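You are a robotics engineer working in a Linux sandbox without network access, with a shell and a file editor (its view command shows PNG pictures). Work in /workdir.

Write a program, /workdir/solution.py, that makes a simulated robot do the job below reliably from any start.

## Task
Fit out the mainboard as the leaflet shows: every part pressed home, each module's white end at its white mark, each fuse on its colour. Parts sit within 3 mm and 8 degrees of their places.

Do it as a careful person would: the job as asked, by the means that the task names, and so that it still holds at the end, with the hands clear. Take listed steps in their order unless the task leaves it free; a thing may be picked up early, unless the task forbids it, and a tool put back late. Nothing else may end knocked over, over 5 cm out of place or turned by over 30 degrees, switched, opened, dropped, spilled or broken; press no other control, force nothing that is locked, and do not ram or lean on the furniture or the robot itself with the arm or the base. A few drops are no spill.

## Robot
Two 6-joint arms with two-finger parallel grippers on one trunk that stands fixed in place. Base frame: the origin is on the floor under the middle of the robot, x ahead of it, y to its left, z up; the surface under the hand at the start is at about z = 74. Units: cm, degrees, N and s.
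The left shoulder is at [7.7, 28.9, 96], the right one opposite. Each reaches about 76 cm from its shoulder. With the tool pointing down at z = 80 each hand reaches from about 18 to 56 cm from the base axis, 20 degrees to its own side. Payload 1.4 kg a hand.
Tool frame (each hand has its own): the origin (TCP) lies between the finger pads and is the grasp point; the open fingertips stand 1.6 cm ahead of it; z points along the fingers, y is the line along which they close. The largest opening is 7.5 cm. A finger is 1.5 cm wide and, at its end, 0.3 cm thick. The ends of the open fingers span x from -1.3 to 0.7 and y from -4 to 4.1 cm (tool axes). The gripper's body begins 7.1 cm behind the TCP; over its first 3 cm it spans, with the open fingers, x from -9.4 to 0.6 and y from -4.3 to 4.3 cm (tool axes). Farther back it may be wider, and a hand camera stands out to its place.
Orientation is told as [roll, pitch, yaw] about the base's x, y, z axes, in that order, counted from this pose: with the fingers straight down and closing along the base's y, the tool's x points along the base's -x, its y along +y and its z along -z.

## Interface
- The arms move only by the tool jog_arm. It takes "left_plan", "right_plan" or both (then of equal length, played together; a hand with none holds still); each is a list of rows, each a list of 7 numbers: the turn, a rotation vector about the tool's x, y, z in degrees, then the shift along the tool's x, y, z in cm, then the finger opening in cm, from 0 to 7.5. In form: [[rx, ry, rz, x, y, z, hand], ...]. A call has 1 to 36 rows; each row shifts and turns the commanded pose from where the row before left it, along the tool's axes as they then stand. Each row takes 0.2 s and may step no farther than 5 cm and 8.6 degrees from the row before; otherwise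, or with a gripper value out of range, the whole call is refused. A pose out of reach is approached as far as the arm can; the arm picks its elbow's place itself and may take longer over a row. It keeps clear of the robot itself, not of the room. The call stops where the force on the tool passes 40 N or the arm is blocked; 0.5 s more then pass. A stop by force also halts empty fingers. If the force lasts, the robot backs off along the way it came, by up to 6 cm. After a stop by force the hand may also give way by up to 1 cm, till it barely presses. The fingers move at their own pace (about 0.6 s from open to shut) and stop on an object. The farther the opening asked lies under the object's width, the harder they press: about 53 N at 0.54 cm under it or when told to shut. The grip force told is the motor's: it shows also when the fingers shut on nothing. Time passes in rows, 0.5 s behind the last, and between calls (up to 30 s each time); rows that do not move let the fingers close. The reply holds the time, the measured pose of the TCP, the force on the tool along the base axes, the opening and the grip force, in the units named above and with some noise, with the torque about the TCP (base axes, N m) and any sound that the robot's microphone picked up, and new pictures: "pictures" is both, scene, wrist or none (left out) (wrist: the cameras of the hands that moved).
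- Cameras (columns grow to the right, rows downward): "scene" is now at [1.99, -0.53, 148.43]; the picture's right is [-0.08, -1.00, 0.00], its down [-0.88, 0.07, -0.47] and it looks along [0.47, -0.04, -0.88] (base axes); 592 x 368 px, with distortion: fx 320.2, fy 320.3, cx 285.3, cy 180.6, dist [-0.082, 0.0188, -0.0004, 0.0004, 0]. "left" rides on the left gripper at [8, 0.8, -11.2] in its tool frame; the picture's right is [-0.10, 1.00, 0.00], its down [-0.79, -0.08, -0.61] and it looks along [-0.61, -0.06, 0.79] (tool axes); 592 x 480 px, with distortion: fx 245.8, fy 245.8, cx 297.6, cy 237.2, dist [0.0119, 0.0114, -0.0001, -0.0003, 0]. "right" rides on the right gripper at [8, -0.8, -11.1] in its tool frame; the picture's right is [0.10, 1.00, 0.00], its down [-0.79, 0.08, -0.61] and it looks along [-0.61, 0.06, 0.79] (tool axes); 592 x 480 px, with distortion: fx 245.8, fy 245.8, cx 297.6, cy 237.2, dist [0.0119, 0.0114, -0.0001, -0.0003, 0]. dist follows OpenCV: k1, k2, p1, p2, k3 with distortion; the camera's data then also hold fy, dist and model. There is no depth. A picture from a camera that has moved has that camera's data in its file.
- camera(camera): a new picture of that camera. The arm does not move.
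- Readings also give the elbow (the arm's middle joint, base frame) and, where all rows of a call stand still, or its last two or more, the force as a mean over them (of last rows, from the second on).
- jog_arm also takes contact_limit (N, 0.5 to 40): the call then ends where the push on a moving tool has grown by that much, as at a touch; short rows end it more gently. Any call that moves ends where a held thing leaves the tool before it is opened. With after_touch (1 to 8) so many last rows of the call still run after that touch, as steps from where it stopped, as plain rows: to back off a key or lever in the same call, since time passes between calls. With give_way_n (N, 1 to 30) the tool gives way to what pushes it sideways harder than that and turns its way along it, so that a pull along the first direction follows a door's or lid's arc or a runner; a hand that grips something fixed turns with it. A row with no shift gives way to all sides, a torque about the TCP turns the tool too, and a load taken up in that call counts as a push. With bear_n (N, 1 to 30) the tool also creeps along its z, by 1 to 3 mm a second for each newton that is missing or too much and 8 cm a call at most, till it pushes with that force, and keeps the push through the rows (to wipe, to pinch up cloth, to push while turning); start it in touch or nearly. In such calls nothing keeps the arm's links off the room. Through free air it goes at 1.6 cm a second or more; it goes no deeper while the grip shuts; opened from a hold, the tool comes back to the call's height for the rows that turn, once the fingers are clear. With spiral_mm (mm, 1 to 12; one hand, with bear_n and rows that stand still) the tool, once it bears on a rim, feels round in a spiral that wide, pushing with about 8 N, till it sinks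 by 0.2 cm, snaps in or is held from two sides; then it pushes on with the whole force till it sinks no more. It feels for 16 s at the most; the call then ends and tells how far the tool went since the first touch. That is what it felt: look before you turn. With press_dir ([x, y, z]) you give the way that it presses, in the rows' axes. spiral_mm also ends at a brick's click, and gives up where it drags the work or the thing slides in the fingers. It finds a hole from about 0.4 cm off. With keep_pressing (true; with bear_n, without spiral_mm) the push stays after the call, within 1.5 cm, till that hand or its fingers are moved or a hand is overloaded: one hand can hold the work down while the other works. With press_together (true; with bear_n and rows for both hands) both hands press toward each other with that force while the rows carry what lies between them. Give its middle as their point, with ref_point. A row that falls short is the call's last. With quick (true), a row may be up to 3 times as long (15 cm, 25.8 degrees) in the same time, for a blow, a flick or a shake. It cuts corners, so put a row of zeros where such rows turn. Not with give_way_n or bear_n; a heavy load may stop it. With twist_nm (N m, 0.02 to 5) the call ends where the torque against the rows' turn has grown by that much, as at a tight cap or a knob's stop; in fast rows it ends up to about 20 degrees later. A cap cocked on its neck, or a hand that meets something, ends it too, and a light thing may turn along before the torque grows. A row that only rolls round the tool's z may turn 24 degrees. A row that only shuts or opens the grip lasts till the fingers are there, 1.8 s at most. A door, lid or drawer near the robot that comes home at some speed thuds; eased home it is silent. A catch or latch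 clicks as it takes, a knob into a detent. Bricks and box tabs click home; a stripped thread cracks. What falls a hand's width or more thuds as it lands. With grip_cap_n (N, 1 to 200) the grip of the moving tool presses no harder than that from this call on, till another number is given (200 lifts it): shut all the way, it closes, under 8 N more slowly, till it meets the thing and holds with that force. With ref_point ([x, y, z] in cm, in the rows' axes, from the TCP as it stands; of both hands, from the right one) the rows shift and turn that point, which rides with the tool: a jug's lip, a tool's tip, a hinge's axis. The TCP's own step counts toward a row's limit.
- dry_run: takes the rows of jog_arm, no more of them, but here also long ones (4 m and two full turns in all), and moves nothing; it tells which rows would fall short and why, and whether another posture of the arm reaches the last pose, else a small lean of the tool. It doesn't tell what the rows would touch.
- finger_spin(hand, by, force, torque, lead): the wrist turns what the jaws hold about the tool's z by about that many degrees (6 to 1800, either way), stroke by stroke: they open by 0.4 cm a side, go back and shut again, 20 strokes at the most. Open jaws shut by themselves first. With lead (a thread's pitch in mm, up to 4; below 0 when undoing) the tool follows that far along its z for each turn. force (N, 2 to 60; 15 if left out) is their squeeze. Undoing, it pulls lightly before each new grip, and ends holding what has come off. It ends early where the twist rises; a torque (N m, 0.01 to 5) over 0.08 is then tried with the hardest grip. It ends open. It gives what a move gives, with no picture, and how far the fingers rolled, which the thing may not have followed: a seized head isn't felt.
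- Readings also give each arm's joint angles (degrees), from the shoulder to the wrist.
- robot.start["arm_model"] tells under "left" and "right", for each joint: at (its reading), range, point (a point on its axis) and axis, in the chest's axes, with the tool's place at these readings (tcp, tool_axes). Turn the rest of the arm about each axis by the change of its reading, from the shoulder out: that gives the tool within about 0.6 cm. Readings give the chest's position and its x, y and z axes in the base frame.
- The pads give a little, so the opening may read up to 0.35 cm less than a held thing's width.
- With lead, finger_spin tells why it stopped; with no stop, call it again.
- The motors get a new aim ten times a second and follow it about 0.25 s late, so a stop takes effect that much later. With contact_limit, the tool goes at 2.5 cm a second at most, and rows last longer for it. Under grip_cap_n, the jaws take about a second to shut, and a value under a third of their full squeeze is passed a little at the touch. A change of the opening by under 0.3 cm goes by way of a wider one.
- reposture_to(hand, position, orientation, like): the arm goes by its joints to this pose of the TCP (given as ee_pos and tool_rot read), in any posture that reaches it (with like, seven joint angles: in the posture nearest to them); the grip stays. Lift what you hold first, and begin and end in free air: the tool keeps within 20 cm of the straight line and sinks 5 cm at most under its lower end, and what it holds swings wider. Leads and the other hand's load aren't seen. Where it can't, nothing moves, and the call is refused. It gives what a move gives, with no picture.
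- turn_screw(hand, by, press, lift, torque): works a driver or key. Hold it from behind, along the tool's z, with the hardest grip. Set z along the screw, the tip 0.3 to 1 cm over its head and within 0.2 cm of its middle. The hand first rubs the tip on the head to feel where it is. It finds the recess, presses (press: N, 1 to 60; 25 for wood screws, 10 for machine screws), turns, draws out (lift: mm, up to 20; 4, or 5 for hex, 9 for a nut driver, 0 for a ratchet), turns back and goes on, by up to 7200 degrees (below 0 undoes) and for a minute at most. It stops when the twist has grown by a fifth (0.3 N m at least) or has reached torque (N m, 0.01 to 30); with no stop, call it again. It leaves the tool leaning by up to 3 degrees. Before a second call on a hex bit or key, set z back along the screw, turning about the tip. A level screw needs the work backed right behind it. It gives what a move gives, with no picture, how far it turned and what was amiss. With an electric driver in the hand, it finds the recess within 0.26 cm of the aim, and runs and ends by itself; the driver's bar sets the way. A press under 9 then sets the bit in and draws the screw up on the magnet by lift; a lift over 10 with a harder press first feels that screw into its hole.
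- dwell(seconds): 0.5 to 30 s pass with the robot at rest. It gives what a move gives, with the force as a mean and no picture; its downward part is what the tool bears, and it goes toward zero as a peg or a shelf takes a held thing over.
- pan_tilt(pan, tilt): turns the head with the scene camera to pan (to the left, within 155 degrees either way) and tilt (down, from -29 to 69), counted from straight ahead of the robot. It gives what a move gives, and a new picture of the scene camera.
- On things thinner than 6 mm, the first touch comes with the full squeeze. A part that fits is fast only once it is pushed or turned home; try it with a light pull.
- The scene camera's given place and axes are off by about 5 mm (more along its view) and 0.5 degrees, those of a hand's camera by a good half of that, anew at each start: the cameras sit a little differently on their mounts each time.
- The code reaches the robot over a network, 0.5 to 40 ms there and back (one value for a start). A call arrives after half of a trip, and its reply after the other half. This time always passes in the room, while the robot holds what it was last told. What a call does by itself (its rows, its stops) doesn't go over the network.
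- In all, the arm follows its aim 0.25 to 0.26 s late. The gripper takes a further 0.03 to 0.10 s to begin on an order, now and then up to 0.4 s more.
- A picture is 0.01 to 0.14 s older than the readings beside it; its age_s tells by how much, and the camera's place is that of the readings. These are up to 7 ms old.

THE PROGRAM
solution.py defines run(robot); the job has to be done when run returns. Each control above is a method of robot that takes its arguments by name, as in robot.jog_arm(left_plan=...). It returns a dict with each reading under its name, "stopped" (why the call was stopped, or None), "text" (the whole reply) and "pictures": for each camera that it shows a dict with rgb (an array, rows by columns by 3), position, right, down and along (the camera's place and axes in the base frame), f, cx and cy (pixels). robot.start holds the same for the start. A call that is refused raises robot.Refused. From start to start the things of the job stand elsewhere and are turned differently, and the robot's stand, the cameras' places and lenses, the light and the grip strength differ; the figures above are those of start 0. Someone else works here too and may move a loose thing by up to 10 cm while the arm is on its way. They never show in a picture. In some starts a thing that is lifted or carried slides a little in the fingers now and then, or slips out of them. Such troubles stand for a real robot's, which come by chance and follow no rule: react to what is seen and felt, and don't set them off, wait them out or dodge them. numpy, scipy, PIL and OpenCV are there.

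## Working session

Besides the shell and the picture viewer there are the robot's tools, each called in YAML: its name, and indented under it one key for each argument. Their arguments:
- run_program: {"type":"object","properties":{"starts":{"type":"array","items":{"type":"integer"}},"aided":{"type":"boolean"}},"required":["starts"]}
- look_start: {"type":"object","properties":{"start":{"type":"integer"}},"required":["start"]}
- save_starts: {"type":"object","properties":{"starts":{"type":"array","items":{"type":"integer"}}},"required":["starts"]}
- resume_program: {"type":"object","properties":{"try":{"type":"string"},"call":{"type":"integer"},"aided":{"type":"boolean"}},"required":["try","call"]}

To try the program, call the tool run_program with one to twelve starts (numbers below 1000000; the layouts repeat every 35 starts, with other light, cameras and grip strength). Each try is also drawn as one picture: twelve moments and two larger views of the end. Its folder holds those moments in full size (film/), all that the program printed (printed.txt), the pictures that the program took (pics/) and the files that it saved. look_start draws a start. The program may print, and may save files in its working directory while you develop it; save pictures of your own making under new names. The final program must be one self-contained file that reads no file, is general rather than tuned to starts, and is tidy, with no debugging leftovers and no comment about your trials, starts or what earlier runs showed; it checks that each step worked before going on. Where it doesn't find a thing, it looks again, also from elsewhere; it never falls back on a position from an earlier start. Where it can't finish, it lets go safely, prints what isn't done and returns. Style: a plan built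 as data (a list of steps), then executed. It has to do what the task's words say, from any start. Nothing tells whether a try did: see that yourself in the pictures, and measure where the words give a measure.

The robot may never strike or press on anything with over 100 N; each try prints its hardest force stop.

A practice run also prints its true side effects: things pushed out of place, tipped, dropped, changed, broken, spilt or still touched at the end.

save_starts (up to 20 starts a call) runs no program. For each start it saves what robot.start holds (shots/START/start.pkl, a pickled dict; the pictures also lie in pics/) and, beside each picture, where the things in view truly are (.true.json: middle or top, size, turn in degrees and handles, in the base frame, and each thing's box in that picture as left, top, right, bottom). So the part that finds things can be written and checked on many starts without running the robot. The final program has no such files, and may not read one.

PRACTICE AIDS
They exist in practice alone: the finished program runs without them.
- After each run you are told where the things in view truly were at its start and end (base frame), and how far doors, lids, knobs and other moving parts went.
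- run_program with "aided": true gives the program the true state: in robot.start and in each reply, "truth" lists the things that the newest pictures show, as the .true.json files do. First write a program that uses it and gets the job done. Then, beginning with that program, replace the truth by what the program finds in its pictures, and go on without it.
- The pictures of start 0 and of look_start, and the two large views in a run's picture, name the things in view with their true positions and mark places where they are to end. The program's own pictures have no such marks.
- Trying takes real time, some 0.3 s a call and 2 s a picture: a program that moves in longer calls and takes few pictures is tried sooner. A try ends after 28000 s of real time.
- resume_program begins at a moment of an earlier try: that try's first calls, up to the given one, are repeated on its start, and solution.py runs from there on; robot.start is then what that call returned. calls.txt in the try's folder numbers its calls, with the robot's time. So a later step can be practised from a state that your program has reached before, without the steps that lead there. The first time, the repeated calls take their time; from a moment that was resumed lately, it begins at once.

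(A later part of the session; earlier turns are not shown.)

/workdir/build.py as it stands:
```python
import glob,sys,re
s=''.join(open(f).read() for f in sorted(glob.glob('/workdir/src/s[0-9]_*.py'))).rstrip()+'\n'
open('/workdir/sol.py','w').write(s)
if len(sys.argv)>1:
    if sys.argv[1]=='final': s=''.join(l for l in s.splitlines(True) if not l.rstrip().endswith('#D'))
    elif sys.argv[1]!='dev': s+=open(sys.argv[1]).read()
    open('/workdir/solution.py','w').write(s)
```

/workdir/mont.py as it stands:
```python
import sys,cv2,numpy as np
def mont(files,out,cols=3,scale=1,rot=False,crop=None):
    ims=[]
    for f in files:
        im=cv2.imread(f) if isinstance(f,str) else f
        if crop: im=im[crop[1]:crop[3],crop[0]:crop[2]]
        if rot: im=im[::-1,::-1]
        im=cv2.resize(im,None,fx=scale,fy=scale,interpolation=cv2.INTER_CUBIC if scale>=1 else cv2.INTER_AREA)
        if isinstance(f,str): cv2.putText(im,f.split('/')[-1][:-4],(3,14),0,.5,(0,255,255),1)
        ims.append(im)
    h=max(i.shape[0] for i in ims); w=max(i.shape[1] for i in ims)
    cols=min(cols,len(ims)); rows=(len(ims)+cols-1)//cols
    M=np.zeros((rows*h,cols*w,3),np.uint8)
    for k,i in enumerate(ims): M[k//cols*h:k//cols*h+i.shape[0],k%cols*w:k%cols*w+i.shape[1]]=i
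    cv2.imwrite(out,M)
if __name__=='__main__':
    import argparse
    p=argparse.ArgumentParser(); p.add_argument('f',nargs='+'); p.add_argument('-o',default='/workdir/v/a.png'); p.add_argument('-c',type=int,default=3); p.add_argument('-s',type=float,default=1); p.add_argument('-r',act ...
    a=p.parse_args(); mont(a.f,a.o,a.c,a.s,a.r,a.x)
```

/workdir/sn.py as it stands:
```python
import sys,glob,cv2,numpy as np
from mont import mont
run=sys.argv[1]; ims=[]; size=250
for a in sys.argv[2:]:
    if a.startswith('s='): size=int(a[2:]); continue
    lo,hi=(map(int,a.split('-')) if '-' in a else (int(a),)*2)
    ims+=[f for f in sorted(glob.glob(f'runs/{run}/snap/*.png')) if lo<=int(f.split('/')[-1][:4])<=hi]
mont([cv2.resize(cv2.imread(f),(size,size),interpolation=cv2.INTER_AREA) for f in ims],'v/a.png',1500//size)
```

```bash
cd /workdir && time python3 t5.py > t5.out; cut -c1-190 t5.out | grep "FAIL\|e[0-9]\|(" | head -40
```

```text
2 [49.  5.] s:Ly-30 p:Lx-12 d:Ry-48 d:Ly-6 d:LyLy-12 d:Ly-18 d:Ry-42 r:Ly-12 r:Ry-30 r:LxLx-48 b:RxRx-48 y:Rx42 t:Ry(0.5,25)Ly-18 t:Lx12 t:Ly-36 t:Ly-24 17s
3 [54.  1.] s:Lx(0.5,12)Lx-12 p:Lx-12 d:Ly-24 d:LyLy-24 d:LyLy-30 d:Ly-36 d:Ly-42 r:Ly-24 r:Rx-36 r:LxRx42 b:Rx42 y:LxRx42 t:Rx(0.5,-12)Ly-30 t:Ly-36 t:Ly-36 t:Ry-48 19s
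10 [44. -9.] s:Lx-12 p:Ly-12 d:Ry0e36 d:Ly-18 d:Ly-30 d:Ry-24 d:Ry-24 r:Ry-12 r:Ry-6 r:RxRx42 b:Rx(0.5,-40)Rx42 y:RxRx42 t:Ry-12 t:Ry-18 t:Ry-12 t:Rx-6 17s
11 [43. -4.] s:Lx-12 p:Lx-12 d:Ry-18 d:LyLy-12 d:LyRy-6 d:LyRy-6 d:LyRy0 r:Rx12 r:Ry(0.5,0)-30 r:RxRx42 b:LxRx42 y:Ry0 t:Ly-24 t:Rx-36 t:Ry-30 t:Ry-6 23s
15 [43.  1.] s:Ly0 p:Ly-6 d:LyLy-6 d:Ly-6 d:LyLy-12 d:Ly-12 d:Ly-24 r:Ry-6 r:Ly-6 r:Lx(0.5,40)Lx-48 b:RxRx42 y:LxRx42 t:Lx-6 t:Ly-42 t:Rx-18 t:Ry-12 16s
16 [53. 11.] s:LxLx0 p:Ly-24 d:Ly-18 d:Ly-18 d:Ly-18 d:Ly-24 d:LyLy-24 r:Ly-12 r:Ly-6 r:LxLx-48 b:Lx-48 y:LxLx36 t:Ly-24 t:Ly(0.5,0)-30 t:RxLy-24 t:Ly-30 19s
17 [48.  2.] s:Lx-6 p:Lx6 d:Ly-12 d:LyLy-12 d:Ly-18 d:LyRy-18 d:LyRy-12 r:Rx-12 r:Rx-36 r:RxRx-48 b:RxRx42 y:LxRx42 t:FAIL[45. 12.] t:Ly-24 t:Ry-30 t:Ry-24 24s
20 [49.  6.] s:Ly(0.5,-40)Lx0 p:Ly-6 d:LyLy-6 d:Ly-12 d:LyLy-12 d:LyLy-18 d:LyRy-18 r:Ry-24 r:Ry-18 r:Lx-48 b:LxLx-48 y:Rx42 t:Ly-18 t:Lx-24 t:Ly-30 t:Lx-30 26s
21 [44.  1.] s:Lx0 p:Ly0 d:Ly6 d:LyLy-6 d:Ly-12 d:LyRy-12 d:Ly-24 r:Ly-24 r:Ry-6 r:RxRx-48 b:Rx(0.5,40)Rx42 y:LxRx42 t:Lx12 t:Ly-36 t:Lx-18 t:Ry-18 25s
22 [38.  6.] s:Lx-12 p:Lx0 d:LyLy0 d:Ry-48 d:Ly6 d:Ly6 d:Ly-6 r:Ry-6 r:Ry-6 r:Lx(0.5,-55)Lx-48 b:Rx(0.5,0)Rx-48 y:Lx(0.5,-55)Lx-48 t:Lx30 t:Ry-24 t:Lx-12 t:Ry-12 21s
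24 [53. 10.] s:Lx-24 p:Ly-18 d:Ly-12 d:Ly-12 d:Ly(0.5,0)-18 d:Ly-24 d:LyLy-24 r:Ry-42 r:Ly-6 r:Lx-48 b:RxRx-48 y:LxLx-48 t:Ly-48 t:Ly-24 t:Ly-24 t:Ly-36 18s
25 [60. -4.] s:Ly(0.5,12)Ly-30 p:LxLy-24 d:Ly-36 d:LyLy-42 d:Ly-48 d:LyRy-30 d:LyRy-30 r:Ry-30 r:Ry-24 r:Rx42 b:Rx42 y:Rx42 t:Ly-48 t:Ry-48e41 t:RxRy-48 t:Ry-42 20s
27 [43. -9.] s:Lx-6 p:Lx-12 d:Ry-12 d:Ry6e37 d:Ly-24 d:Ry-12 d:Ry-18 r:Ry0 r:Ry-24 r:RxRx42 b:RxRx42 y:LxRx42 t:Ry-18 t:Ry-12 t:Rx-6 t:Ry-6 14s
28 [43. -4.] s:Ly12e39 p:Lx-6 d:LyLy-6 d:LyLy-12 d:Ry-12 d:Ly-18e37 d:Ly-36 r:Ry12 r:Ry-6 r:LxRx42 b:RxRx42 y:Rx42 t:Lx-12 t:Ry-18 t:Ry-42 t:Ry-12 18s
30 [43.  0.] s:Lx-6 p:Lx6 d:Ly-6 d:Ly-6 d:LyLy-12 d:LyRy-6 d:Ly-24 r:Rx12e37 r:Ry-6 r:RxRx-48 b:RxRx42 y:Rx0 t:Ly0e40 t:Ry-24 t:Ry-42 t:Ry-12 20s
33 [53. 11.] s:LyLx0 p:Lx0 d:Ly-12 d:Ly-18 d:LyLy-18 d:Ly-24 d:LyLy-24 r:Lx-18 r:Ly-6 r:Lx-48 b:LxLx-48 y:Lx36 t:Lx-36e35 t:Ly-36 t:Lx30e36 t:Ry-48 24s
real	6m5.310s
user	10m55.334s
sys	0m41.768s
```

```bash
cd /workdir; python3 build.py dev && python3 -c "import ast;ast.parse(open('solution.py').read())"
```

```text
(no output)
```

run_program:
  starts: [0,2,3,22,17,11]
  aided: true

```text
start 0: the program ran to its end; ended at 1747 s after 893 calls; force stops 1, the hardest at 40 N; side effects: none; picture: runs/031_start0/film.png
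truly, at the start (base frame, cm): processor module middle [52.2, 13.4, 74.7], turned -124.0 degrees; screen module middle [61.5, -5.0, 74.7], turned -133.0 degrees; driver module middle [30.0, 5.6, 75.1], turned -116.0 degrees; driver module middle [32.9, -0.3, 75.1], turned 141.0 degrees; driver module middle [54.1, 5.0, 75.1], turned 29.0 degrees; driver module middle [40.1, 15.0, 75.1], turned 148.0 degrees; driver module middle [59.5, 5.5, 75.1], turned -15.0 degrees; blue relay middle [48.8, -29.7, 75.1], turned 111.0 degrees; blue relay middle [42.5, -31.6, 75.1], turned -102.0 degrees; red fuse middle [24.9, 2.3, 74.2], turned 3.0 degrees; blue fuse middle [35.6, -13.5, 74.2], turned -106.0 degrees; yellow fuse middle [27.3, -1.5, 74.2], turned -25.0 degrees; terminal plug middle [30.4, 9.5, 75.0], turned -19.0 degrees; terminal plug middle [27.1, -28.2, 75.0], turned -34.0 degrees; terminal plug middle [34.9, -18.4, 75.0], turned 13.0 degrees; terminal plug middle [60.0, -16.2, 75.0], turned 12.0 degrees
truly, at the end (base frame, cm): processor module middle [44.0, -1.0, 76.3], turned -90.0 degrees; screen module middle [43.8, -5.2, 76.3], turned -89.0 degrees; driver module middle [49.2, -5.5, 76.8], turned -90.0 degrees; driver module middle [49.2, -1.5, 76.7], turned -90.0 degrees; driver module middle [49.2, -13.5, 76.7], turned -90.0 degrees; driver module middle [49.2, -9.5, 76.7], turned -90.0 degrees; driver module middle [49.2, -17.5, 76.8], turned -90.0 degrees; blue relay middle [42.4, -10.0, 76.8], turned 90.0 degrees; blue relay middle [45.7, -10.0, 76.8], turned -90.0 degrees; red fuse middle [44.0, -13.9, 76.5], turned 90.0 degrees; blue fuse middle [44.0, -16.2, 76.5], turned 90.0 degrees; yellow fuse middle [44.0, -18.5, 76.6], turned 90.0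 degrees; terminal plug middle [53.5, -1.5, 76.6], turned -89.0 degrees; terminal plug middle [53.5, -13.5, 76.6], turned -89.0 degrees; terminal plug middle [53.5, -9.5, 76.6], turned 90.0 degrees; terminal plug middle [53.5, -17.5, 76.6], turned 90.0 degrees
red fuse: the red fuse does not enter its socket
red fuse: the red fuse does not enter its socket
blue fuse: the blue fuse is not between the fingers
blue fuse: the blue fuse is not between the fingers
blue fuse: the blue fuse does not enter its socket
blue fuse: the blue fuse is no longer where it was
terminal plug 3: the terminal plug is no longer where it was
The mainboard is fitted out.

start 2: the program ran to its end; ended at 1844 s after 894 calls; force stops 0; side effects: bp key4 was pushed out of place; picture: runs/031_start2/film.png
truly, at the start (base frame, cm): processor module middle [54.9, 25.4, 74.7], turned 24.0 degrees; screen module middle [60.1, 23.1, 74.7], turned -166.0 degrees; driver module middle [31.7, 6.9, 75.1], turned -7.0 degrees; driver module middle [30.5, 26.4, 75.1], turned -104.0 degrees; driver module middle [49.3, 24.1, 75.1], turned 56.0 degrees; driver module middle [39.3, 27.7, 75.1], turned -111.0 degrees; driver module middle [41.8, 20.4, 75.1], turned 2.0 degrees; blue relay middle [37.3, -5.3, 75.1], turned 68.0 degrees; blue relay middle [60.8, -11.0, 75.1], turned 120.0 degrees; red fuse middle [27.1, 5.1, 74.2], turned 139.0 degrees; blue fuse middle [26.5, -8.1, 74.2], turned 68.0 degrees; yellow fuse middle [30.7, 18.4, 74.6], turned -109.0 degrees; terminal plug middle [52.9, -6.5, 75.0], turned -29.0 degrees; terminal plug middle [31.9, -2.4, 75.0], turned -103.0 degrees; terminal plug middle [60.2, -0.5, 75.0], turned -125.0 degrees; terminal plug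 middle [34.3, -11.6, 75.0], turned -117.0 degrees
truly, at the end (base frame, cm): processor module middle [44.0, 14.0, 76.3], turned -90.0 degrees; screen module middle [43.8, 9.8, 76.4], turned -90.0 degrees; driver module middle [49.2, 5.5, 76.7], turned -90.0 degrees; driver module middle [49.2, -2.5, 76.7], turned -90.0 degrees; driver module middle [49.2, 1.5, 76.7], turned -90.0 degrees; driver module middle [49.2, 13.5, 76.7], turned -90.0 degrees; driver module middle [49.2, 9.5, 76.7], turned -90.0 degrees; blue relay middle [45.7, 5.0, 76.7], turned 90.0 degrees; blue relay middle [42.4, 5.0, 76.7], turned 90.0 degrees; yellow fuse middle [28.7, -8.8, 74.6], turned -106.0 degrees; terminal plug middle [52.9, -6.5, 75.0], turned -29.0 degrees; terminal plug middle [31.9, -2.4, 75.0], turned -103.0 degrees; terminal plug middle [60.2, -0.5, 75.0], turned -125.0 degrees; terminal plug middle [34.3, -11.6, 75.0], turned -117.0 degrees; terminal plug middle [62.1, 8.8, 75.0], turned -67.0 degrees; battery cover middle [32.0, 51.0, 74.9], turned -84.0 degrees
processor module: the processor module is no longer where it was
relay 1: the relay does not enter its socket
relay 1: the relay does not enter its socket
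red fuse: the red fuse does not enter its socket
yellow fuse: the yellow fuse is not between the fingers
yellow fuse: the yellow fuse is no longer where it was
giving up on the yellow fuse
Not done: yellow fuse, terminal plug 1, terminal plug 2, terminal plug 3, terminal plug 4, terminal plug 5

start 3: the program ran to its end; ended at 1381 s after 735 calls; force stops 0; side effects: none; picture: runs/031_start3/film.png
truly, at the start (base frame, cm): processor module middle [54.4, 24.1, 74.7], turned -64.0 degrees; screen module middle [65.2, 6.6, 74.7], turned -58.0 degrees; driver module middle [40.3, 16.9, 75.1], turned -70.0 degrees; driver module middle [33.2, 20.7, 75.1], turned 128.0 degrees; driver module middle [56.4, 19.6, 75.1], turned 104.0 degrees; driver module middle [41.5, 11.6, 75.1], turned 179.0 degrees; driver module middle [41.8, 20.5, 75.1], turned -100.0 degrees; blue relay middle [36.0, 12.6, 75.1], turned 178.0 degrees; blue relay middle [63.0, -4.6, 75.1], turned -147.0 degrees; red fuse middle [31.1, 0.9, 74.2], turned -82.0 degrees; blue fuse middle [30.7, -14.3, 74.2], turned -98.0 degrees; yellow fuse middle [31.4, 10.4, 74.2], turned 61.0 degrees; terminal plug middle [68.2, -15.6, 75.0], turned -122.0 degrees; terminal plug middle [34.9, -9.2, 75.0], turned -10.0 degrees; terminal plug middle [36.2, -14.9, 75.0], turned 6.0 degrees; terminal plug middle [62.6, -12.6, 75.0], turned -17.0 degrees
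truly, at the end (base frame, cm): processor module middle [49.0, 9.0, 76.3], turned -90.0 degrees; screen module middle [48.8, 4.8, 76.3], turned -90.0 degrees; driver module middle [54.2, 0.5, 76.7], turned -90.0 degrees; driver module middle [54.2, -3.5, 76.8], turned -90.0 degrees; driver module middle [54.2, -7.5, 76.7], turned -90.0 degrees; driver module middle [54.2, 8.5, 76.7], turned -90.0 degrees; driver module middle [54.2, 4.5, 76.7], turned -90.0 degrees; blue relay middle [50.7, 0.0, 76.7], turned -90.0 degrees; blue relay middle [47.4, 0.0, 76.7], turned -90.0 degrees; yellow fuse middle [49.0, -8.5, 76.6], turned 89.0 degrees; terminal plug middle [58.5, -7.5, 76.6], turned -90.0 degrees; terminal plug middle [58.5, 4.5, 76.6], turned 90.0 degrees; terminal plug middle [58.5, 0.5, 76.6], turned 91.0 degrees; terminal plug middle [58.5, -3.5, 76.6], turned -90.0 degrees; terminal plug middle [58.5, 8.5, 76.6], turned 90.0 degrees; mailer left front ear middle [35.4, -51.1, 74.1], turned to -0.0 degrees (shut 90.0, open 0.0)
truly, parts that move: mailer left front ear turns from 90 (shut) to 0 (open) degrees: -0 at the start, -0 to -0 on the way, -0 at the end
red fuse: the red fuse does not enter its socket
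The mainboard is fitted out.

start 22: the program ran to its end; ended at 1451 s after 894 calls; force stops 0; side effects: none; picture: runs/031_start22/film.png
truly, at the start (base frame, cm): processor module middle [46.2, 29.9, 74.7], turned -87.0 degrees; screen module middle [52.4, 11.3, 74.7], turned -96.0 degrees; driver module middle [24.0, 7.9, 75.1], turned 84.0 degrees; driver module middle [23.5, 27.6, 75.1], turned 23.0 degrees; driver module middle [32.7, 18.2, 75.1], turned -15.0 degrees; driver module middle [26.0, 17.6, 75.1], turned -71.0 degrees; driver module middle [46.9, 21.4, 75.1], turned 173.0 degrees; blue relay middle [39.9, -12.9, 75.1], turned 176.0 degrees; blue relay middle [32.4, -15.3, 75.1], turned -168.0 degrees; red fuse middle [21.1, -7.2, 74.4], turned 89.0 degrees; blue fuse middle [26.7, -10.3, 74.2], turned -178.0 degrees; yellow fuse middle [18.6, 7.9, 74.2], turned -106.0 degrees; terminal plug middle [19.0, -12.2, 75.0], turned -166.0 degrees; terminal plug middle [48.8, -20.2, 75.0], turned -48.0 degrees; terminal plug middle [25.9, -14.0, 75.0], turned 88.0 degrees; terminal plug middle [46.2, -13.4, 75.0], turned -107.0 degrees
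truly, at the end (base frame, cm): processor module middle [34.0, 14.0, 76.3], turned -90.0 degrees; screen module middle [33.8, 9.8, 76.3], turned -90.0 degrees; driver module middle [39.2, 1.5, 76.7], turned -90.0 degrees; driver module middle [39.2, 5.5, 76.7], turned -90.0 degrees; blue relay middle [32.4, 5.0, 76.7], turned 90.0 degrees; blue relay middle [35.7, 5.0, 76.7], turned 90.0 degrees; red fuse middle [23.9, -11.5, 74.2], turned -136.0 degrees; yellow fuse middle [18.6, 7.9, 74.2], turned -106.0 degrees; terminal plug middle [19.0, -12.2, 75.0], turned -166.0 degrees; terminal plug middle [48.8, -20.2, 75.0], turned -48.0 degrees; terminal plug middle [25.9, -14.1, 75.0], turned 88.0 degrees; terminal plug middle [46.2, -13.4, 75.0], turned -107.0 degrees; fuse stand middle [23.5, -1.6, 74.6], turned -109.0 degrees; mailer left front ear middle [20.4, -46.1, 74.1], turned to -0.0 degrees (shut 90.0, open 0.0); mailer left outer wall middle [28.7, -45.1, 74.1], turned to -0.0 degrees (shut 90.0, open 0.0); mailer left wall top middle [28.7, -41.7, 74.1], turned to 0.0 degrees (shut 90.0, open 0.0)
truly, parts that move: mailer left front ear turns from 90 (shut) to 0 (open) degrees: -0 at the start, -0 to -0 on the way, -0 at the end; mailer left outer wall turns from 90 (shut) to 0 (open) degrees: -0 at the start, -0 to -0 on the way, -0 at the end; mailer left wall top turns from 90 (shut) to 0 (open) degrees: 0 at the start, 0 to 0 on the way, 0 at the end
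driver module 4: the driver module does not enter its socket
driver module 4: the driver module does not enter its socket
relay 1: it sits wrongly
relay 2: the relay does not enter its socket
relay 2: the relay does not enter its socket
red fuse: the red fuse is not in the hand
red fuse: the left hand cannot reach that far
red fuse: the left hand cannot reach that far
red fuse: the left hand cannot reach that far
red fuse: the left hand cannot reach that far
red fuse: the left hand cannot reach that far
red fuse: the left hand cannot reach that far
red fuse: the left hand cannot reach that far
red fuse: the left hand cannot reach that far
red fuse: the left hand cannot reach that far
red fuse: the red fuse is not in its socket
giving up on the red fuse
Not done: red fuse, blue fuse, yellow fuse, terminal plug 1, terminal plug 2, terminal plug 3, terminal plug 4, terminal plug 5

start 17: the program ran to its end; ended at 1636 s after 697 calls; force stops 0; side effects: none; picture: runs/031_start17/film.png
truly, at the start (base frame, cm): processor module middle [52.1, 24.2, 74.7], turned 127.0 degrees; screen module middle [55.7, 17.2, 74.7], turned -106.0 degrees; driver module middle [33.6, 12.3, 75.1], turned -34.0 degrees; driver module middle [34.4, 21.5, 75.1], turned 117.0 degrees; driver module middle [46.4, 16.1, 75.1], turned -8.0 degrees; driver module middle [39.5, 22.4, 75.1], turned 77.0 degrees; driver module middle [42.1, 17.2, 75.1], turned 35.0 degrees; blue relay middle [30.7, -21.4, 75.1], turned 102.0 degrees; blue relay middle [61.7, -6.4, 75.1], turned 5.0 degrees; red fuse middle [35.5, 7.9, 74.2], turned -31.0 degrees; blue fuse middle [27.4, -11.5, 74.2], turned -23.0 degrees; yellow fuse middle [29.1, 13.0, 74.2], turned -171.0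 degrees; terminal plug middle [45.3, 12.2, 75.0], turned -176.0 degrees; terminal plug middle [36.8, -3.4, 75.0], turned 79.0 degrees; terminal plug middle [38.3, -18.8, 75.0], turned 33.0 degrees; terminal plug middle [58.3, -18.9, 75.0], turned 95.0 degrees
truly, at the end (base frame, cm): processor module middle [44.0, 9.0, 76.3], turned -90.0 degrees; screen module middle [43.8, 4.8, 76.3], turned -91.0 degrees; driver module middle [49.2, 8.5, 76.7], turned -90.0 degrees; driver module middle [49.2, 0.5, 76.7], turned -90.0 degrees; driver module middle [49.2, 4.5, 76.8], turned -90.0 degrees; driver module middle [49.2, -7.5, 76.7], turned -90.0 degrees; driver module middle [49.2, -3.5, 76.7], turned -90.0 degrees; blue relay middle [36.1, 15.8, 75.1], turned -31.0 degrees; blue relay middle [61.7, -6.4, 75.1], turned 5.0 degrees; red fuse middle [35.5, 7.9, 74.2], turned -31.0 degrees; blue fuse middle [27.4, -11.5, 74.2], turned -23.0 degrees; yellow fuse middle [29.1, 13.0, 74.2], turned -171.0 degrees; terminal plug middle [45.3, 12.2, 75.0], turned -176.0 degrees; terminal plug middle [36.8, -3.4, 75.0], turned 79.0 degrees; terminal plug middle [38.3, -18.8, 75.0], turned 33.0 degrees; terminal plug middle [58.3, -18.9, 75.0], turned 95.0 degrees
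relay 2: the relay is not in its socket
relay 2: the relay is not in its socket
relay 2: the relay is no longer where it was
relay 2: the relay is not in its socket
relay 2: the relay is not in its socket
relay 2: the left hand fell short
relay 2: the relay does not enter its socket
giving up on the relay 2
Not done: relay 2, red fuse, blue fuse, yellow fuse, terminal plug 1, terminal plug 2, terminal plug 3, terminal plug 4, terminal plug 5

start 11: the program ran to its end; ended at 2378 s after 1145 calls; force stops 0; side effects: none; picture: runs/031_start11/film.png
truly, at the start (base frame, cm): processor module middle [53.1, 21.6, 74.7], turned 22.0 degrees; screen module middle [52.7, 13.4, 74.7], turned -24.0 degrees; driver module middle [28.9, 5.5, 75.1], turned 31.0 degrees; driver module middle [25.3, 14.8, 75.1], turned -87.0 degrees; driver module middle [33.2, 17.0, 75.1], turned 73.0 degrees; driver module middle [42.8, 20.9, 75.1], turned 53.0 degrees; driver module middle [39.8, 9.7, 75.1], turned 97.0 degrees; blue relay middle [22.3, -30.8, 75.1], turned 28.0 degrees; blue relay middle [46.1, -16.7, 75.1], turned 48.0 degrees; red fuse middle [25.7, -14.0, 74.2], turned 112.0 degrees; blue fuse middle [21.3, 1.1, 74.2], turned -124.0 degrees; yellow fuse middle [30.8, -4.4, 75.5], turned -93.0 degrees; terminal plug middle [25.2, -3.6, 75.0], turned -9.0 degrees; terminal plug middle [24.4, -18.0, 75.0], turned 104.0 degrees; terminal plug middle [55.7, 1.1, 75.0], turned 108.0 degrees; terminal plug middle [39.4, -20.2, 75.0], turned 47.0 degrees
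truly, at the end (base frame, cm): processor module middle [39.0, 4.0, 76.3], turned -90.0 degrees; screen module middle [38.8, -0.2, 76.4], turned -90.0 degrees; driver module middle [44.2, 3.5, 76.7], turned -90.0 degrees; driver module middle [44.2, -4.5, 76.7], turned -90.0 degrees; driver module middle [44.2, -0.5, 76.7], turned -90.0 degrees; driver module middle [44.2, -8.5, 76.7], turned -90.0 degrees; driver module middle [44.2, -12.5, 76.7], turned -90.0 degrees; blue relay middle [40.7, -5.0, 76.7], turned 91.0 degrees; blue relay middle [37.4, -5.0, 76.7], turned -90.0 degrees; red fuse middle [39.0, -8.9, 76.6], turned -90.0 degrees; blue fuse middle [39.0, -11.2, 76.6], turned 90.0 degrees; yellow fuse middle [46.4, 8.4, 74.2], turned -22.0 degrees; terminal plug middle [25.2, -3.6, 75.0], turned -9.0 degrees; terminal plug middle [24.4, -18.0, 75.0], turned 104.0 degrees; terminal plug middle [55.7, 1.1, 75.0], turned 108.0 degrees; terminal plug middle [39.4, -20.2, 75.0], turned 47.0 degrees
driver module 4: the driver module does not enter its socket
relay 2: the relay does not enter its socket
red fuse: the red fuse is not between the fingers
red fuse: the red fuse is not between the fingers
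red fuse: the red fuse is not between the fingers
red fuse: the red fuse is not between the fingers
red fuse: the red fuse is not between the fingers
red fuse: the red fuse is not between the fingers
red fuse: the red fuse is not between the fingers
red fuse: the red fuse is not between the fingers
red fuse: the red fuse is not between the fingers
red fuse: the red fuse is not between the fingers
blue fuse: the blue fuse does not enter its socket
blue fuse: the blue fuse does not enter its socket
yellow fuse: the yellow fuse does not enter its socket
yellow fuse: the yellow fuse is not in the hand
yellow fuse: the yellow fuse is not in the hand
giving up on the yellow fuse
Not done: yellow fuse, terminal plug 1, terminal plug 2, terminal plug 3, terminal plug 4, terminal plug 5
```

```bash
cd /workdir && cat > tr.py <<'E'
import re,sys
run=sys.argv[1]; pat=sys.argv[2] if len(sys.argv)>2 else ''
import glob
for d in sorted(glob.glob(f'/workdir/runs/{run}*' if 'start' not in run else f'/workdir/runs/{run}'),key=lambda d:int(d.split('start')[1])):
    L=open(d+'/out.txt').read().split('\n'); o=''
    for l in L:
        if '=====' in l:
            m=re.search(r'\[(\d+)\] ===== (.*) (left|right) axis (\d) tilt (\S+)',l); o+=f'\n[{m[1]}] {m[2]} {m[3][0].upper()}{"xy"[int(m[4])]}{float(m[5]):.0f}: '
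        m=re.search(r'gauge off \[(.*?)\] F (\S+) (.*)',l)
        if m:
            v=[float(x) for x in m.group(1).split()]
            if v[2]<1.6: o+='(%d %d %d)'%tuple(round(100*x) for x in v[:3])
        if 'PUSHED' in l: o+='P '
        if 'seated?' in l: o+='S'
        if '!!!' in l: o+='!!'
    print(d.split('/')[-1]); print('\n'.join(x for x in o.split('\n') if '(' in x and re.search(pat,x)))
E
python3 tr.py 031 'screen|proc|driver|plug' | cut -c1-230
```

```text
031_start0
[49] screen module Rx-36: (-58 27 11)(-42 27 12)(29 -10 70)(18 -26 70)(15 -28 67)P (4 -30 71)(3 -31 67)P (-43 -81 -9)(25 -9 70)(6 -5 56)(3 -4 3)P S
[91] processor module Ly-16: (28 -20 76)(-18 1 61)(-18 2 36)P SS
[126] driver module 1 Ly-23: (31 5 76)(-35 56 -6)(18 18 76)(-3 12 74)(-15 -1 10)P S
[158] driver module 2 Ry-4: (26 8 74)(-9 -1 56)(-12 0 9)P S
[201] driver module 3 Ry-6: (14 11 79)(-16 0 58)(-15 0 14)P S
[242] driver module 4 Ry-6: (12 -4 79)(9 1 78)(8 0 75)P (-15 0 58)(-14 -1 13)P S
[271] driver module 5 Ry-48: (-24 -1 54)(-16 0 4)P S
[738] terminal plug 1 Ry-24: (9 -6 56)(8 -2 -8)P S
[760] terminal plug 2 Ry-18: (10 2 47)(9 -1 5)P S
[796] terminal plug 3 Ry-13: (-32 -1 72)(-36 -2 68)P (6 23 72)(5 2 53)(3 0 -2)P S
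[824] terminal plug 4 Rx12: (-6 -5 51)(-6 -6 -9)P S
[846] terminal plug 5 Rx-24: (-4 4 64)(-4 11 40)P (-4 19 55)(-5 15 40)P (-4 14 52)(-4 12 40)P (-4 5 63)(-4 11 40)P SS
031_start2
[49] screen module Ly-30: (23 -21 71)(-16 0 54)(-16 0 18)P S
[88] processor module Ly5: (5 4 69)(3 3 53)P (10 -20 88)(11 5 72)(5 5 58)P (-19 2 68)(-17 3 42)P SS
[134] driver module 1 Ly-5: (5 0 73)(-11 1 8)P S
[158] driver module 2 Ly-5: (10 -2 76)(11 -3 73)P (8 -10 76)(8 -9 73)P (-9 0 52)(-11 1 11)P S
[189] driver module 3 Ry-30: (26 10 73)(0 -16 71)(-15 0 3)P S
[231] driver module 4 Ly-18: (-2 -2 49)(-7 -1 2)P S
[269] driver module 5 Ry-18: (-4 -1 49)(-10 0 2)P S
031_start3
[66] screen module Lx-17: (1 -2 30)(1 -2 -6)P S
[88] processor module Ly-16: (3 -20 73)(-10 1 64)(-14 1 24)P SS
[121] driver module 1 Ly-23: (45 -10 69)(-5 0 46)(-6 -1 0)P S
[146] driver module 2 Ly-23: (3 0 61)(-8 1 0)P S
[169] driver module 3 Ly-29: (4 0 39)(-1 0 -6)P S
[209] driver module 4 Ry-30: (27 3 70)(-11 -3 48)(-13 -2 5)P S
[251] driver module 5 Ry-30: (6 3 50)(2 3 -3)P S
[553] terminal plug 1 Ly-31: (29 -36 64)(25 1 42)(25 1 4)P SS
[588] terminal plug 2 Ly-36: (16 3 48)(16 3 10)P SS
[621] terminal plug 3 Ly-42: (-4 29 74)(22 0 47)(22 -1 -4)P S
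[665] terminal plug 4 Ry-36: (18 -3 54)(18 -3 -6)P S
[709] terminal plug 5 Ry-24: (18 -3 46)(17 -3 -10)P S
031_start11
[49] screen module Lx-11: (14 -13 41)(8 -12 37)P (17 -37 52)(1 -15 40)(-8 -15 -13)P S
[78] processor module Lx-10: (-15 -31 6)(-15 -30 3)P (14 -17 66)(11 5 62)(-2 4 2)P S
[106] driver module 1 Ry-16: (31 6 73)(-3 -23 74)(-5 -1 65)(-13 0 8)P SS
[160] driver module 2 Ry-12: (-6 0 50)(-12 0 3)P S
[199] driver module 3 Ry-6: (13 2 81)(-14 0 69)(-15 0 17)P S
[243] driver module 4 Ry-6: (8 4 80)(10 5 77)P (7 1 80)(8 1 77)P (-31 -8 81)(-31 -8 77)P (-30 -9 80)(-31 -8 77)P (-33 -5 79)(-33 -5 75)P (-35 -7 78)(-36 -6 75)P (-31 -8 77)(-31 -7 74)P (-27 -2 76)(-28 -2 74)P (-32 -4 76)(-31 -4 72
[319] driver module 4 Ry-17: (-10 -1 59)(-16 0 8)P S
[357] driver module 5 Ry-6: (17 0 79)(0 -1 79)(-15 0 12)P S
031_start17
[49] screen module Lx-7: (9 6 61)(3 7 5)P S
[94] processor module Lx-0: (1 9 59)(-2 8 6)P S
[119] driver module 1 Ly-12: (20 6 75)(-8 2 55)(-12 1 9)P S
[143] driver module 2 Ly-11: (17 -9 75)(-10 2 55)(-12 1 11)P S
[184] driver module 3 Ly-18: (14 -20 77)(-13 -1 52)(-14 -1 8)P SS
[238] driver module 4 Ry-18: (29 -5 72)(-20 -32 15)(-1 0 71)(-12 1 8)P S
[284] driver module 5 Ry-12: (-7 0 52)(-10 0 7)P S
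031_start22
[49] screen module Lx-12: (5 4 56)(1 4 2)P S
[72] processor module Ly-3: (18 -18 86)(-10 2 74)(-18 2 20)P S
[96] driver module 1 Ly7: (-5 2 67)(-9 2 12)P S
[119] driver module 2 Ly1: (8 -5 81)(10 -6 77)P (3 -9 81)(5 -8 78)P (-10 1 58)(-12 1 14)P S
[150] driver module 3 Ly0: (11 -5 83)(-13 2 61)(-13 2 18)P S
[174] driver module 4 Ry-42: (-19 -42 -14)(57 20 69)(-56 -41 -13)(31 26 68)(-62 -39 -13)(24 23 68)(-44 -32 -14)(36 33 67)(-49 -25 -14)(35 29 67)(-44 -22 -15)(38 35 67)!!
[229] driver module 4 Ry-6: (-6 -8 17)(-11 -17 -10)P (-9 26 59)(-10 26 55)(-18 5 76)(-19 4 73)P (-30 -51 -8)(-13 -38 -7)(36 11 75)(-24 -36 -8)(18 17 75)(2 11 76)(-9 25 9)P (-11 13 55)(6 15 70)(4 13 67)P !!
[288] driver module 4 Ly-5: (33 12 78)(-3 2 74)(-11 2 13)P S
[329] driver module 5 Ly-6: (-18 8 64)(-19 6 22)P S
```

```bash
cd /workdir && python3 tr.py 031 'relay|fuse' | cut -c1-300
```

```text
031_start0
[297] relay 1 Ry-7: (-6 -2 32)(-7 -1 30)P (25 2 17)(22 1 -19)P S
[323] relay 2 Ry-5: (19 0 21)(25 0 -29)P S
[371] red fuse Rx-43: (1 -23 79)(-9 0 79)P (-46 -58 -4)(32 6 78)(14 4 77)(3 2 70)P (-7 14 77)(-9 17 11)P (0 4 77)(-10 6 70)P (-26 -60 -6)(26 -1 75)(8 10 77)(-53 -66 -5)(27 -17 73)(4 5 61)!!
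[444] red fuse Rx-44: (11 -16 79)(-13 14 16)P (-20 -44 15)(16 13 76)(-37 -58 -8)(39 22 74)(6 2 75)(-11 11 13)P (-2 10 67)(-4 8 58)(-14 -21 76)(-24 -21 72)P (-35 -64 -10)(-5 -36 11)(2 -37 11)!!
[506] red fuse Rx-43: (-2 0 49)(-11 -1 9)P SS
[572] blue fuse Rx-44: (8 -1 63)(6 2 56)P (-41 -73 -26)(20 -3 59)(15 -11 60)(-4 -69 -35)P (-40 -57 -28)(25 -1 57)(11 1 58)(10 -7 58)(7 -3 52)P (-41 -55 -30)(29 -1 56)(10 5 56)(5 17 40)!!
[656] blue fuse Rx-43: (14 0 51)(6 0 18)P SS
[713] yellow fuse Rx-43: (-8 -8 54)(-15 -7 17)P S
031_start2
[292] relay 1 Ly-12: (8 41 -14)(33 19 12)(16 17 12)(-10 20 13)(-3 0 11)(-4 0 9)P (-6 0 11)(-7 0 9)P (3 -9 12)(1 -8 9)P (-13 -6 11)(-14 -5 9)P (-12 -5 11)(-13 -3 9)P (-6 -9 11)(-6 -8 9)P (-10 -5 11)(-10 -5 9)P (-11 0 11)(-12 0 9)P !!
[358] relay 1 Ly-6: (-18 -4 24)(-16 -5 22)P (-9 -8 26)(-9 -8 24)P (13 -20 30)(12 -7 24)(13 -6 22)P (-5 5 25)(-4 3 23)P (-12 5 26)(-12 4 23)P (4 -6 24)(5 -5 22)P (7 1 24)(7 1 22)P (-2 4 25)(-2 3 23)P (-19 6 26)(-18 5 24)P (-1 -4 25)(0 -3 22)P (-4 0 25)(-3 0 23)P !!
[431] relay 1 Ry-24: (19 1 23)(21 1 -11)P SS
[465] relay 2 Ry-31: (0 5 48)(-1 5 45)P (26 1 21)(26 1 -12)P S
[508] red fuse Lx37: (29 -24 37)(-34 -24 16)(-24 -21 25)(-13 -21 25)(-18 -21 30)P (-7 0 44)(-5 -6 38)P (28 -3 59)(12 -22 42)(11 -18 42)P (-2 -24 40)(-5 -20 45)P (-17 -28 49)(-1 -20 64)(-1 -20 63)P (6 -21 49)(7 -19 48)P (6 -20 92)!!
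[626] red fuse Rx37: (20 -2 63)(-4 3 47)(-4 5 -1)P S
[679] blue fuse Lx37: (21 0 58)(-26 -37 5)(-35 -35 5)(-6 -26 70)(24 -61 42)P (15 9 57)(-5 7 6)P S
031_start3
[276] relay 1 Ly-24: (33 -2 31)(22 0 -17)P SS
[310] relay 2 Rx-42: (26 26 59)(-2 15 34)(-3 17 0)P SS
[368] red fuse Rx-43: (-33 -65 -23)(6 -27 -7)(38 25 48)(-5 25 40)(-10 21 36)(-11 -7 54)(-13 -61 -28)P (-52 -61 -27)(24 14 49)(12 18 48)(-2 21 37)(0 21 43)(-8 19 35)!!
[426] red fuse Rx-44: (27 -1 52)(18 7 56)(-31 -62 -23)(28 11 54)(-4 23 42)(-3 -1 52)(-3 -1 46)P (-39 -60 -22)(25 0 52)(2 -5 52)(4 0 46)P (-3 20 39)(-5 16 -12)P SS
[480] blue fuse Rx-44: (6 6 41)(-2 7 -3)P SS
[529] yellow fuse Rx-43: (-1 -2 64)(-9 -2 28)P S
031_start11
[383] relay 1 Rx18: (-20 8 38)(-4 10 28)(-1 9 -22)P S
[407] relay 2 Ry7: (2 1 23)(1 1 20)P (-7 -4 22)(-8 -4 20)P (-10 -3 23)(-11 -4 20)P (-7 1 22)(-9 0 21)P (-9 2 23)(-11 2 21)P (-14 -2 23)(-15 -3 20)P (-17 -5 22)(-18 -5 20)P (-4 -5 22)(-5 -5 20)P (-9 10 23)(-10 9 21)P (-10 -9 22)(-11 -9 20)P (-9 -8 22)(-11 -8 20)P (-9 3 22)(-10 3 21)P !!
[482] relay 2 Ry-12: (5 -22 21)(-21 -45 -16)(25 0 18)(34 0 -38)P S
[714] red fuse Lx37: (30 -4 63)(3 2 53)(-4 1 2)P S
[759] blue fuse Rx-43: (8 6 73)(-16 22 18)P (-32 -66 -7)(12 -28 18)(17 -26 18)(25 23 70)(-7 27 58)(-25 -53 -9)(-1 -23 16)(-6 -43 -18)P (10 -20 18)(3 -20 5)P (1 -25 16)(-3 -44 -18)P (3 -23 16)(-1 -42 -18)P (8 -22 18)(0 -21 5)P !!
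[832] blue fuse Rx-44: (21 -6 70)(-1 0 57)(-8 21 10)P (-35 -71 -7)(3 -49 -14)(20 -28 9)(36 18 69)(-1 21 54)(-37 -61 -13)(4 -36 8)(36 24 66)(14 -4 69)(4 -2 69)(-1 -61 -20)P !!
[892] blue fuse Rx-44: (2 -4 45)(-7 18 2)P (-31 -62 -13)(-19 -62 -14)(40 8 63)(26 15 64)(-46 -71 -21)(35 0 62)(1 20 46)(0 4 63)(-1 -5 64)(-4 -1 60)P (2 5 43)(-5 4 -2)P S
[946] yellow fuse Ry-1: (-7 3 64)(-6 2 61)P (23 -6 59)(23 -6 57)P (-1 -3 60)(-1 -3 59)P (-11 -8 59)(-11 -8 58)P (14 0 59)(15 0 59)P (17 -2 58)(17 -2 58)P (-26 -8 58)(-26 -8 57)P (-9 -7 58)(-9 -7 57)P (5 1 58)(6 1 57)P (-13 -4 56)(-13 -4 56)P (30 13 56)(30 13 56)P (23 5 56)(23 5 55)P !!
031_start17
[308] relay 1 Rx-12: (8 3 42)(8 4 39)P (13 35 41)(14 35 39)P (-6 25 20)(-6 24 -18)P SSS!!SS!!
[631] relay 2 Ly-6: (-15 -1 19)(-15 0 16)P (-10 9 18)(-11 9 16)P (-8 3 19)(-9 4 16)P (-11 3 18)(-12 4 16)P (-20 5 18)(-21 6 16)P (-15 -4 18)(-16 -3 16)P (-16 0 18)(-17 2 16)P (-19 4 18)(-20 6 16)P (-8 3 18)(-8 5 16)P (-12 9 18)(-12 9 16)P (-16 8 18)(-17 8 16)P (-9 6 18)(-10 8 16)P !!
031_start22
[351] relay 1 Ry-6: (0 19 26)(-3 8 31)(-1 7 28)P (11 -29 -25)(30 -24 -26)(55 14 32)(46 4 31)(48 2 29)P (47 6 33)(48 2 28)P (26 -13 -26)(41 11 31)(40 10 28)P (33 0 31)(27 -25 -33)P S!!
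[409] relay 1 Ly1: (8 1 46)(6 1 1)P S
[432] relay 2 Ry-0: (15 13 43)(10 28 -16)P (11 28 -9)(11 29 4)(11 29 3)(-25 -14 -14)(-9 -13 -13)(10 10 44)(11 10 41)P (12 8 44)(13 7 41)P (15 6 44)(16 6 41)P (1 -11 -12)(18 9 43)(19 9 41)P (15 4 44)(17 4 41)P !!
[497] relay 2 Ry-1: (-6 2 35)(-5 2 32)P (11 27 23)(1 9 36)(3 9 32)P (17 6 36)(19 5 33)P (8 -13 -22)(4 -16 -22)(14 9 35)(16 8 32)P (8 5 35)(9 5 32)P (4 19 31)(-3 19 31)(-5 19 31)(-10 11 35)(-8 10 32)P !!
[560] relay 2 Ly-13: (20 1 26)(22 1 -21)P S
```

```bash
cd /workdir && awk -F'[][]' '$2>=371 && $2<=425' runs/031_start0/out.txt | grep -v "still" | cut -c1-190 | head -70; python3 sn.py 031_start0 378-425 s=250
```

```text
[371] ===== red fuse right axis 0 tilt -43.19 [40.15 11.44 74.24] 1.00 (0.8, 0) cost 2.81 stop None
[374] hover 0.77 [ 0.1   0.45  0.13  0.54 -0.5  -1.  ] [(0.77, [82.0, -31.0, -33.0])]
[376] look [0.75 0.75] [-0.07 -0.11  0.12  0.02  0.28 -0.01] tips over foot 0.78 F 0.00 off [-0.32  0.23  0.75  0.01 -0.22  0.  ]
[378] look [0.71 0.71] [-0.15 -0.12 -0.11 -0.47  0.3   0.05] tips over foot 0.13 F 4.90 off [-0.03  0.28  0.1   0.52 -0.37 -0.  ]
[381] look [0.71 0.71] [-0.09  0.06  0.04  0.14  0.29 -0.11] tips over foot 0.13 F 5.40 off [-0.34 -0.1   0.11 -0.46  0.16  0.2 ]
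[384] look [0.71 0.71] [ 0.14 -0.05 -0.01  0.08  0.04  0.03] tips over foot 0.14 F 3.50 off [-0.44 -0.07  0.11 -0.34  0.47  0.07]
[390]   held [0.29 0.29] 0.48 5 [-0.21  0.01 -0.1   0.1   0.24 -0.14] gap 1.72
[392]   board 0.85 677 [-0.02 -0.07  0.03  0.26 -0.14 -0.14]
[392]   held [0.79 0.71] 0.79 0 [ 0.    0.    0.    0.   -0.   -0.01] gap 1.72
[392] gauge off [ 0.37  0.4   3.17 -0.3  -0.25  0.3 ] F 0.80 ('red fuse', [44.4, -13.5, 79.6], 93.0, 3)
[394]   board 0.85 618 [-0.14  0.02 -0.27 -0.42  0.23  0.21]
[394]   held [0.8  0.63] 0.80 0 [ 0.  0.  0.  0.  0. -0.] gap 1.72
[394] gauge off [ 0.01 -0.23  0.79  1.26  0.2  -0.64] F 5.10 ('red fuse', [44.0, -14.1, 77.2], 92.0, 1)
[397]   board 0.84 598 [ 0.11 -0.18 -0.27 -0.04  0.29 -0.34]
[397]   held [0.75 0.79] 0.79 1 [ 0.21 -0.    0.15 -0.01  5.39  0.02] gap 1.72
[397] gauge off [-0.09 -0.    0.79  6.72  0.03 -0.22] F 21.10 ('red fuse', [43.9, -14.1, 77.1], 93.0, 1)
[397] PUSHED red fuse try 0 sink 0.00 z 0.79 near 0.22
[399]   board 0.81 539 [-0.12  0.14 -0.17 -0.21  0.16  0.26]
[399]   held [0.61 0.73] 0.73 1 [-0.05  0.   -0.02  0.05  0.03 -0.08] gap 1.72
[399] gauge off [-0.46 -0.58 -0.04 -0.97  1.27 -0.01] F 4.60 ('red fuse', [43.6, -14.6, 76.3], 93.0, 9)
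[401]   board 0.84 595 [-0.16  0.04 -0.26 -0.36  0.2   0.21]
[401]   held [0.59 0.83] 0.83 1 [ 0.08 -0.02  0.06  0.02  0.47 -0.08] gap 1.72
[401] gauge off [ 0.32  0.06  0.78  1.17 -0.82 -0.26] F 6.10 ('red fuse', [44.3, -14.0, 77.1], 92.0, 7)
[403]   board 0.83 579 [-0.15  0.05 -0.26 -0.35  0.24  0.2 ]
[403]   held [0.79 0.78] 0.79 0 [ 0.    0.    0.    0.01  0.   -0.  ] gap 1.72
[403] gauge off [ 0.14  0.04  0.77  0.15 -0.36 -0.03] F 5.80 ('red fuse', [44.2, -14.0, 77.1], 93.0, 8)
[406]   board 0.84 567 [ 0.12 -0.14 -0.23  0.   -0.04 -0.07]
[406]   held [0.81 0.77] 0.81 0 [ 0.    0.    0.    0.    0.   -0.01] gap 1.72
[406] gauge off [ 0.03  0.02  0.7   0.1  -0.22  0.09] F 22.50 ('red fuse', [44.1, -14.1, 77.1], 93.0, 8)
[406] PUSHED red fuse try 3 sink 0.07 z 0.70 near 0.13
[408]   board 0.84 581 [-0.17 -0.02 -0.27 -0.43  0.24  0.18]
[408]   held [0.84 0.6 ] 0.84 0 [-0.    0.   -0.    0.    0.01 -0.  ] gap 1.72
[408] gauge off [-0.07  0.14  0.77  0.39  0.11  0.18] F 4.90 ('red fuse', [44.0, -13.9, 77.1], 93.0, 8)
[410]   board 0.84 562 [ 0.04 -0.1   0.51  1.1  -0.07  0.15]
[410]   held [0.83 0.76] 0.83 0 [ 0.    0.    0.    0.    0.   -0.01] gap 1.72
[410] gauge off [-0.09  0.17  0.11 -0.7   0.25  0.12] F 19.80 ('red fuse', [43.9, -13.8, 76.5], 93.0, 6)
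[410] PUSHED red fuse try 4 sink 0.66 z 0.11 near 0.18
[412]   board 0.85 603 [-0.14 -0.05 -0.23 -0.36  0.25  0.12]
[412]   held [0.77 0.73] 0.77 0 [ 0.    0.    0.    0.    0.   -0.01] gap 1.72
[412] gauge off [ 0.    0.04  0.77  0.09 -0.17  0.04] F 4.60 ('red fuse', [44.0, -14.0, 77.2], 93.0, 5)
[414]   board 0.84 582 [ 0.1  -0.14 -0.26 -0.01 -0.06  0.  ]
[414]   held [0.8  0.73] 0.80 0 [ 0.    0.    0.    0.    0.   -0.01] gap 1.72
[414] gauge off [-0.1   0.06  0.7   0.13  0.04  0.13] F 20.30 ('red fuse', [43.9, -13.9, 77.1], 93.0, 2)
[414] PUSHED red fuse try 5 sink 0.06 z 0.70 near 0.16
[416]   board 0.81 538 [-0.17  0.12 -0.18 -0.24  0.24  0.22]
[416]   held [0.44 0.53] 0.53 1 [-0.03  0.01 -0.01  0.06  0.53 -0.05] gap 1.72
[416] gauge off [-0.26 -0.6  -0.06 -1.03  0.8   0.16] F 3.00 ('red fuse', [43.8, -14.5, 76.4], 93.0, 3)
[419]   board 0.83 576 [-0.19  0.03 -0.29 -0.46  0.31  0.24]
[419]   held [0.87 0.79] 0.87 0 [-0. -0. -0.  0.  0. -0.] gap 1.72
[419] gauge off [ 0.26 -0.01  0.75  0.85 -0.63 -0.22] F 4.30 ('red fuse', [44.3, -14.0, 77.2], 93.0, 1)
[421]   board 0.84 575 [-0.15 -0.01 -0.24 -0.35  0.26  0.16]
[421]   held [0.3  0.23] 0.60 3 [ 0.24 -0.    0.13 -0.   -0.08  0.  ] gap 1.65
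[421] gauge off [ 0.08  0.1   0.77 -0.09 -0.12  0.06] F 4.70 ('red fuse', [44.1, -14.1, 77.2], 92.0, 2)
[423]   board 0.83 559 [-0.08 -0.04 -0.16 -0.23  0.19  0.06]
[423]   held [0.42 0.66] 0.66 1 [-0.26  0.01 -0.14  0.06  0.32 -0.08] gap 1.65
[423] gauge off [-0.53 -0.66 -0.05 -0.56  1.08  0.38] F 3.80 ('red fuse', [43.5, -14.6, 76.4], 92.0, 4)
```

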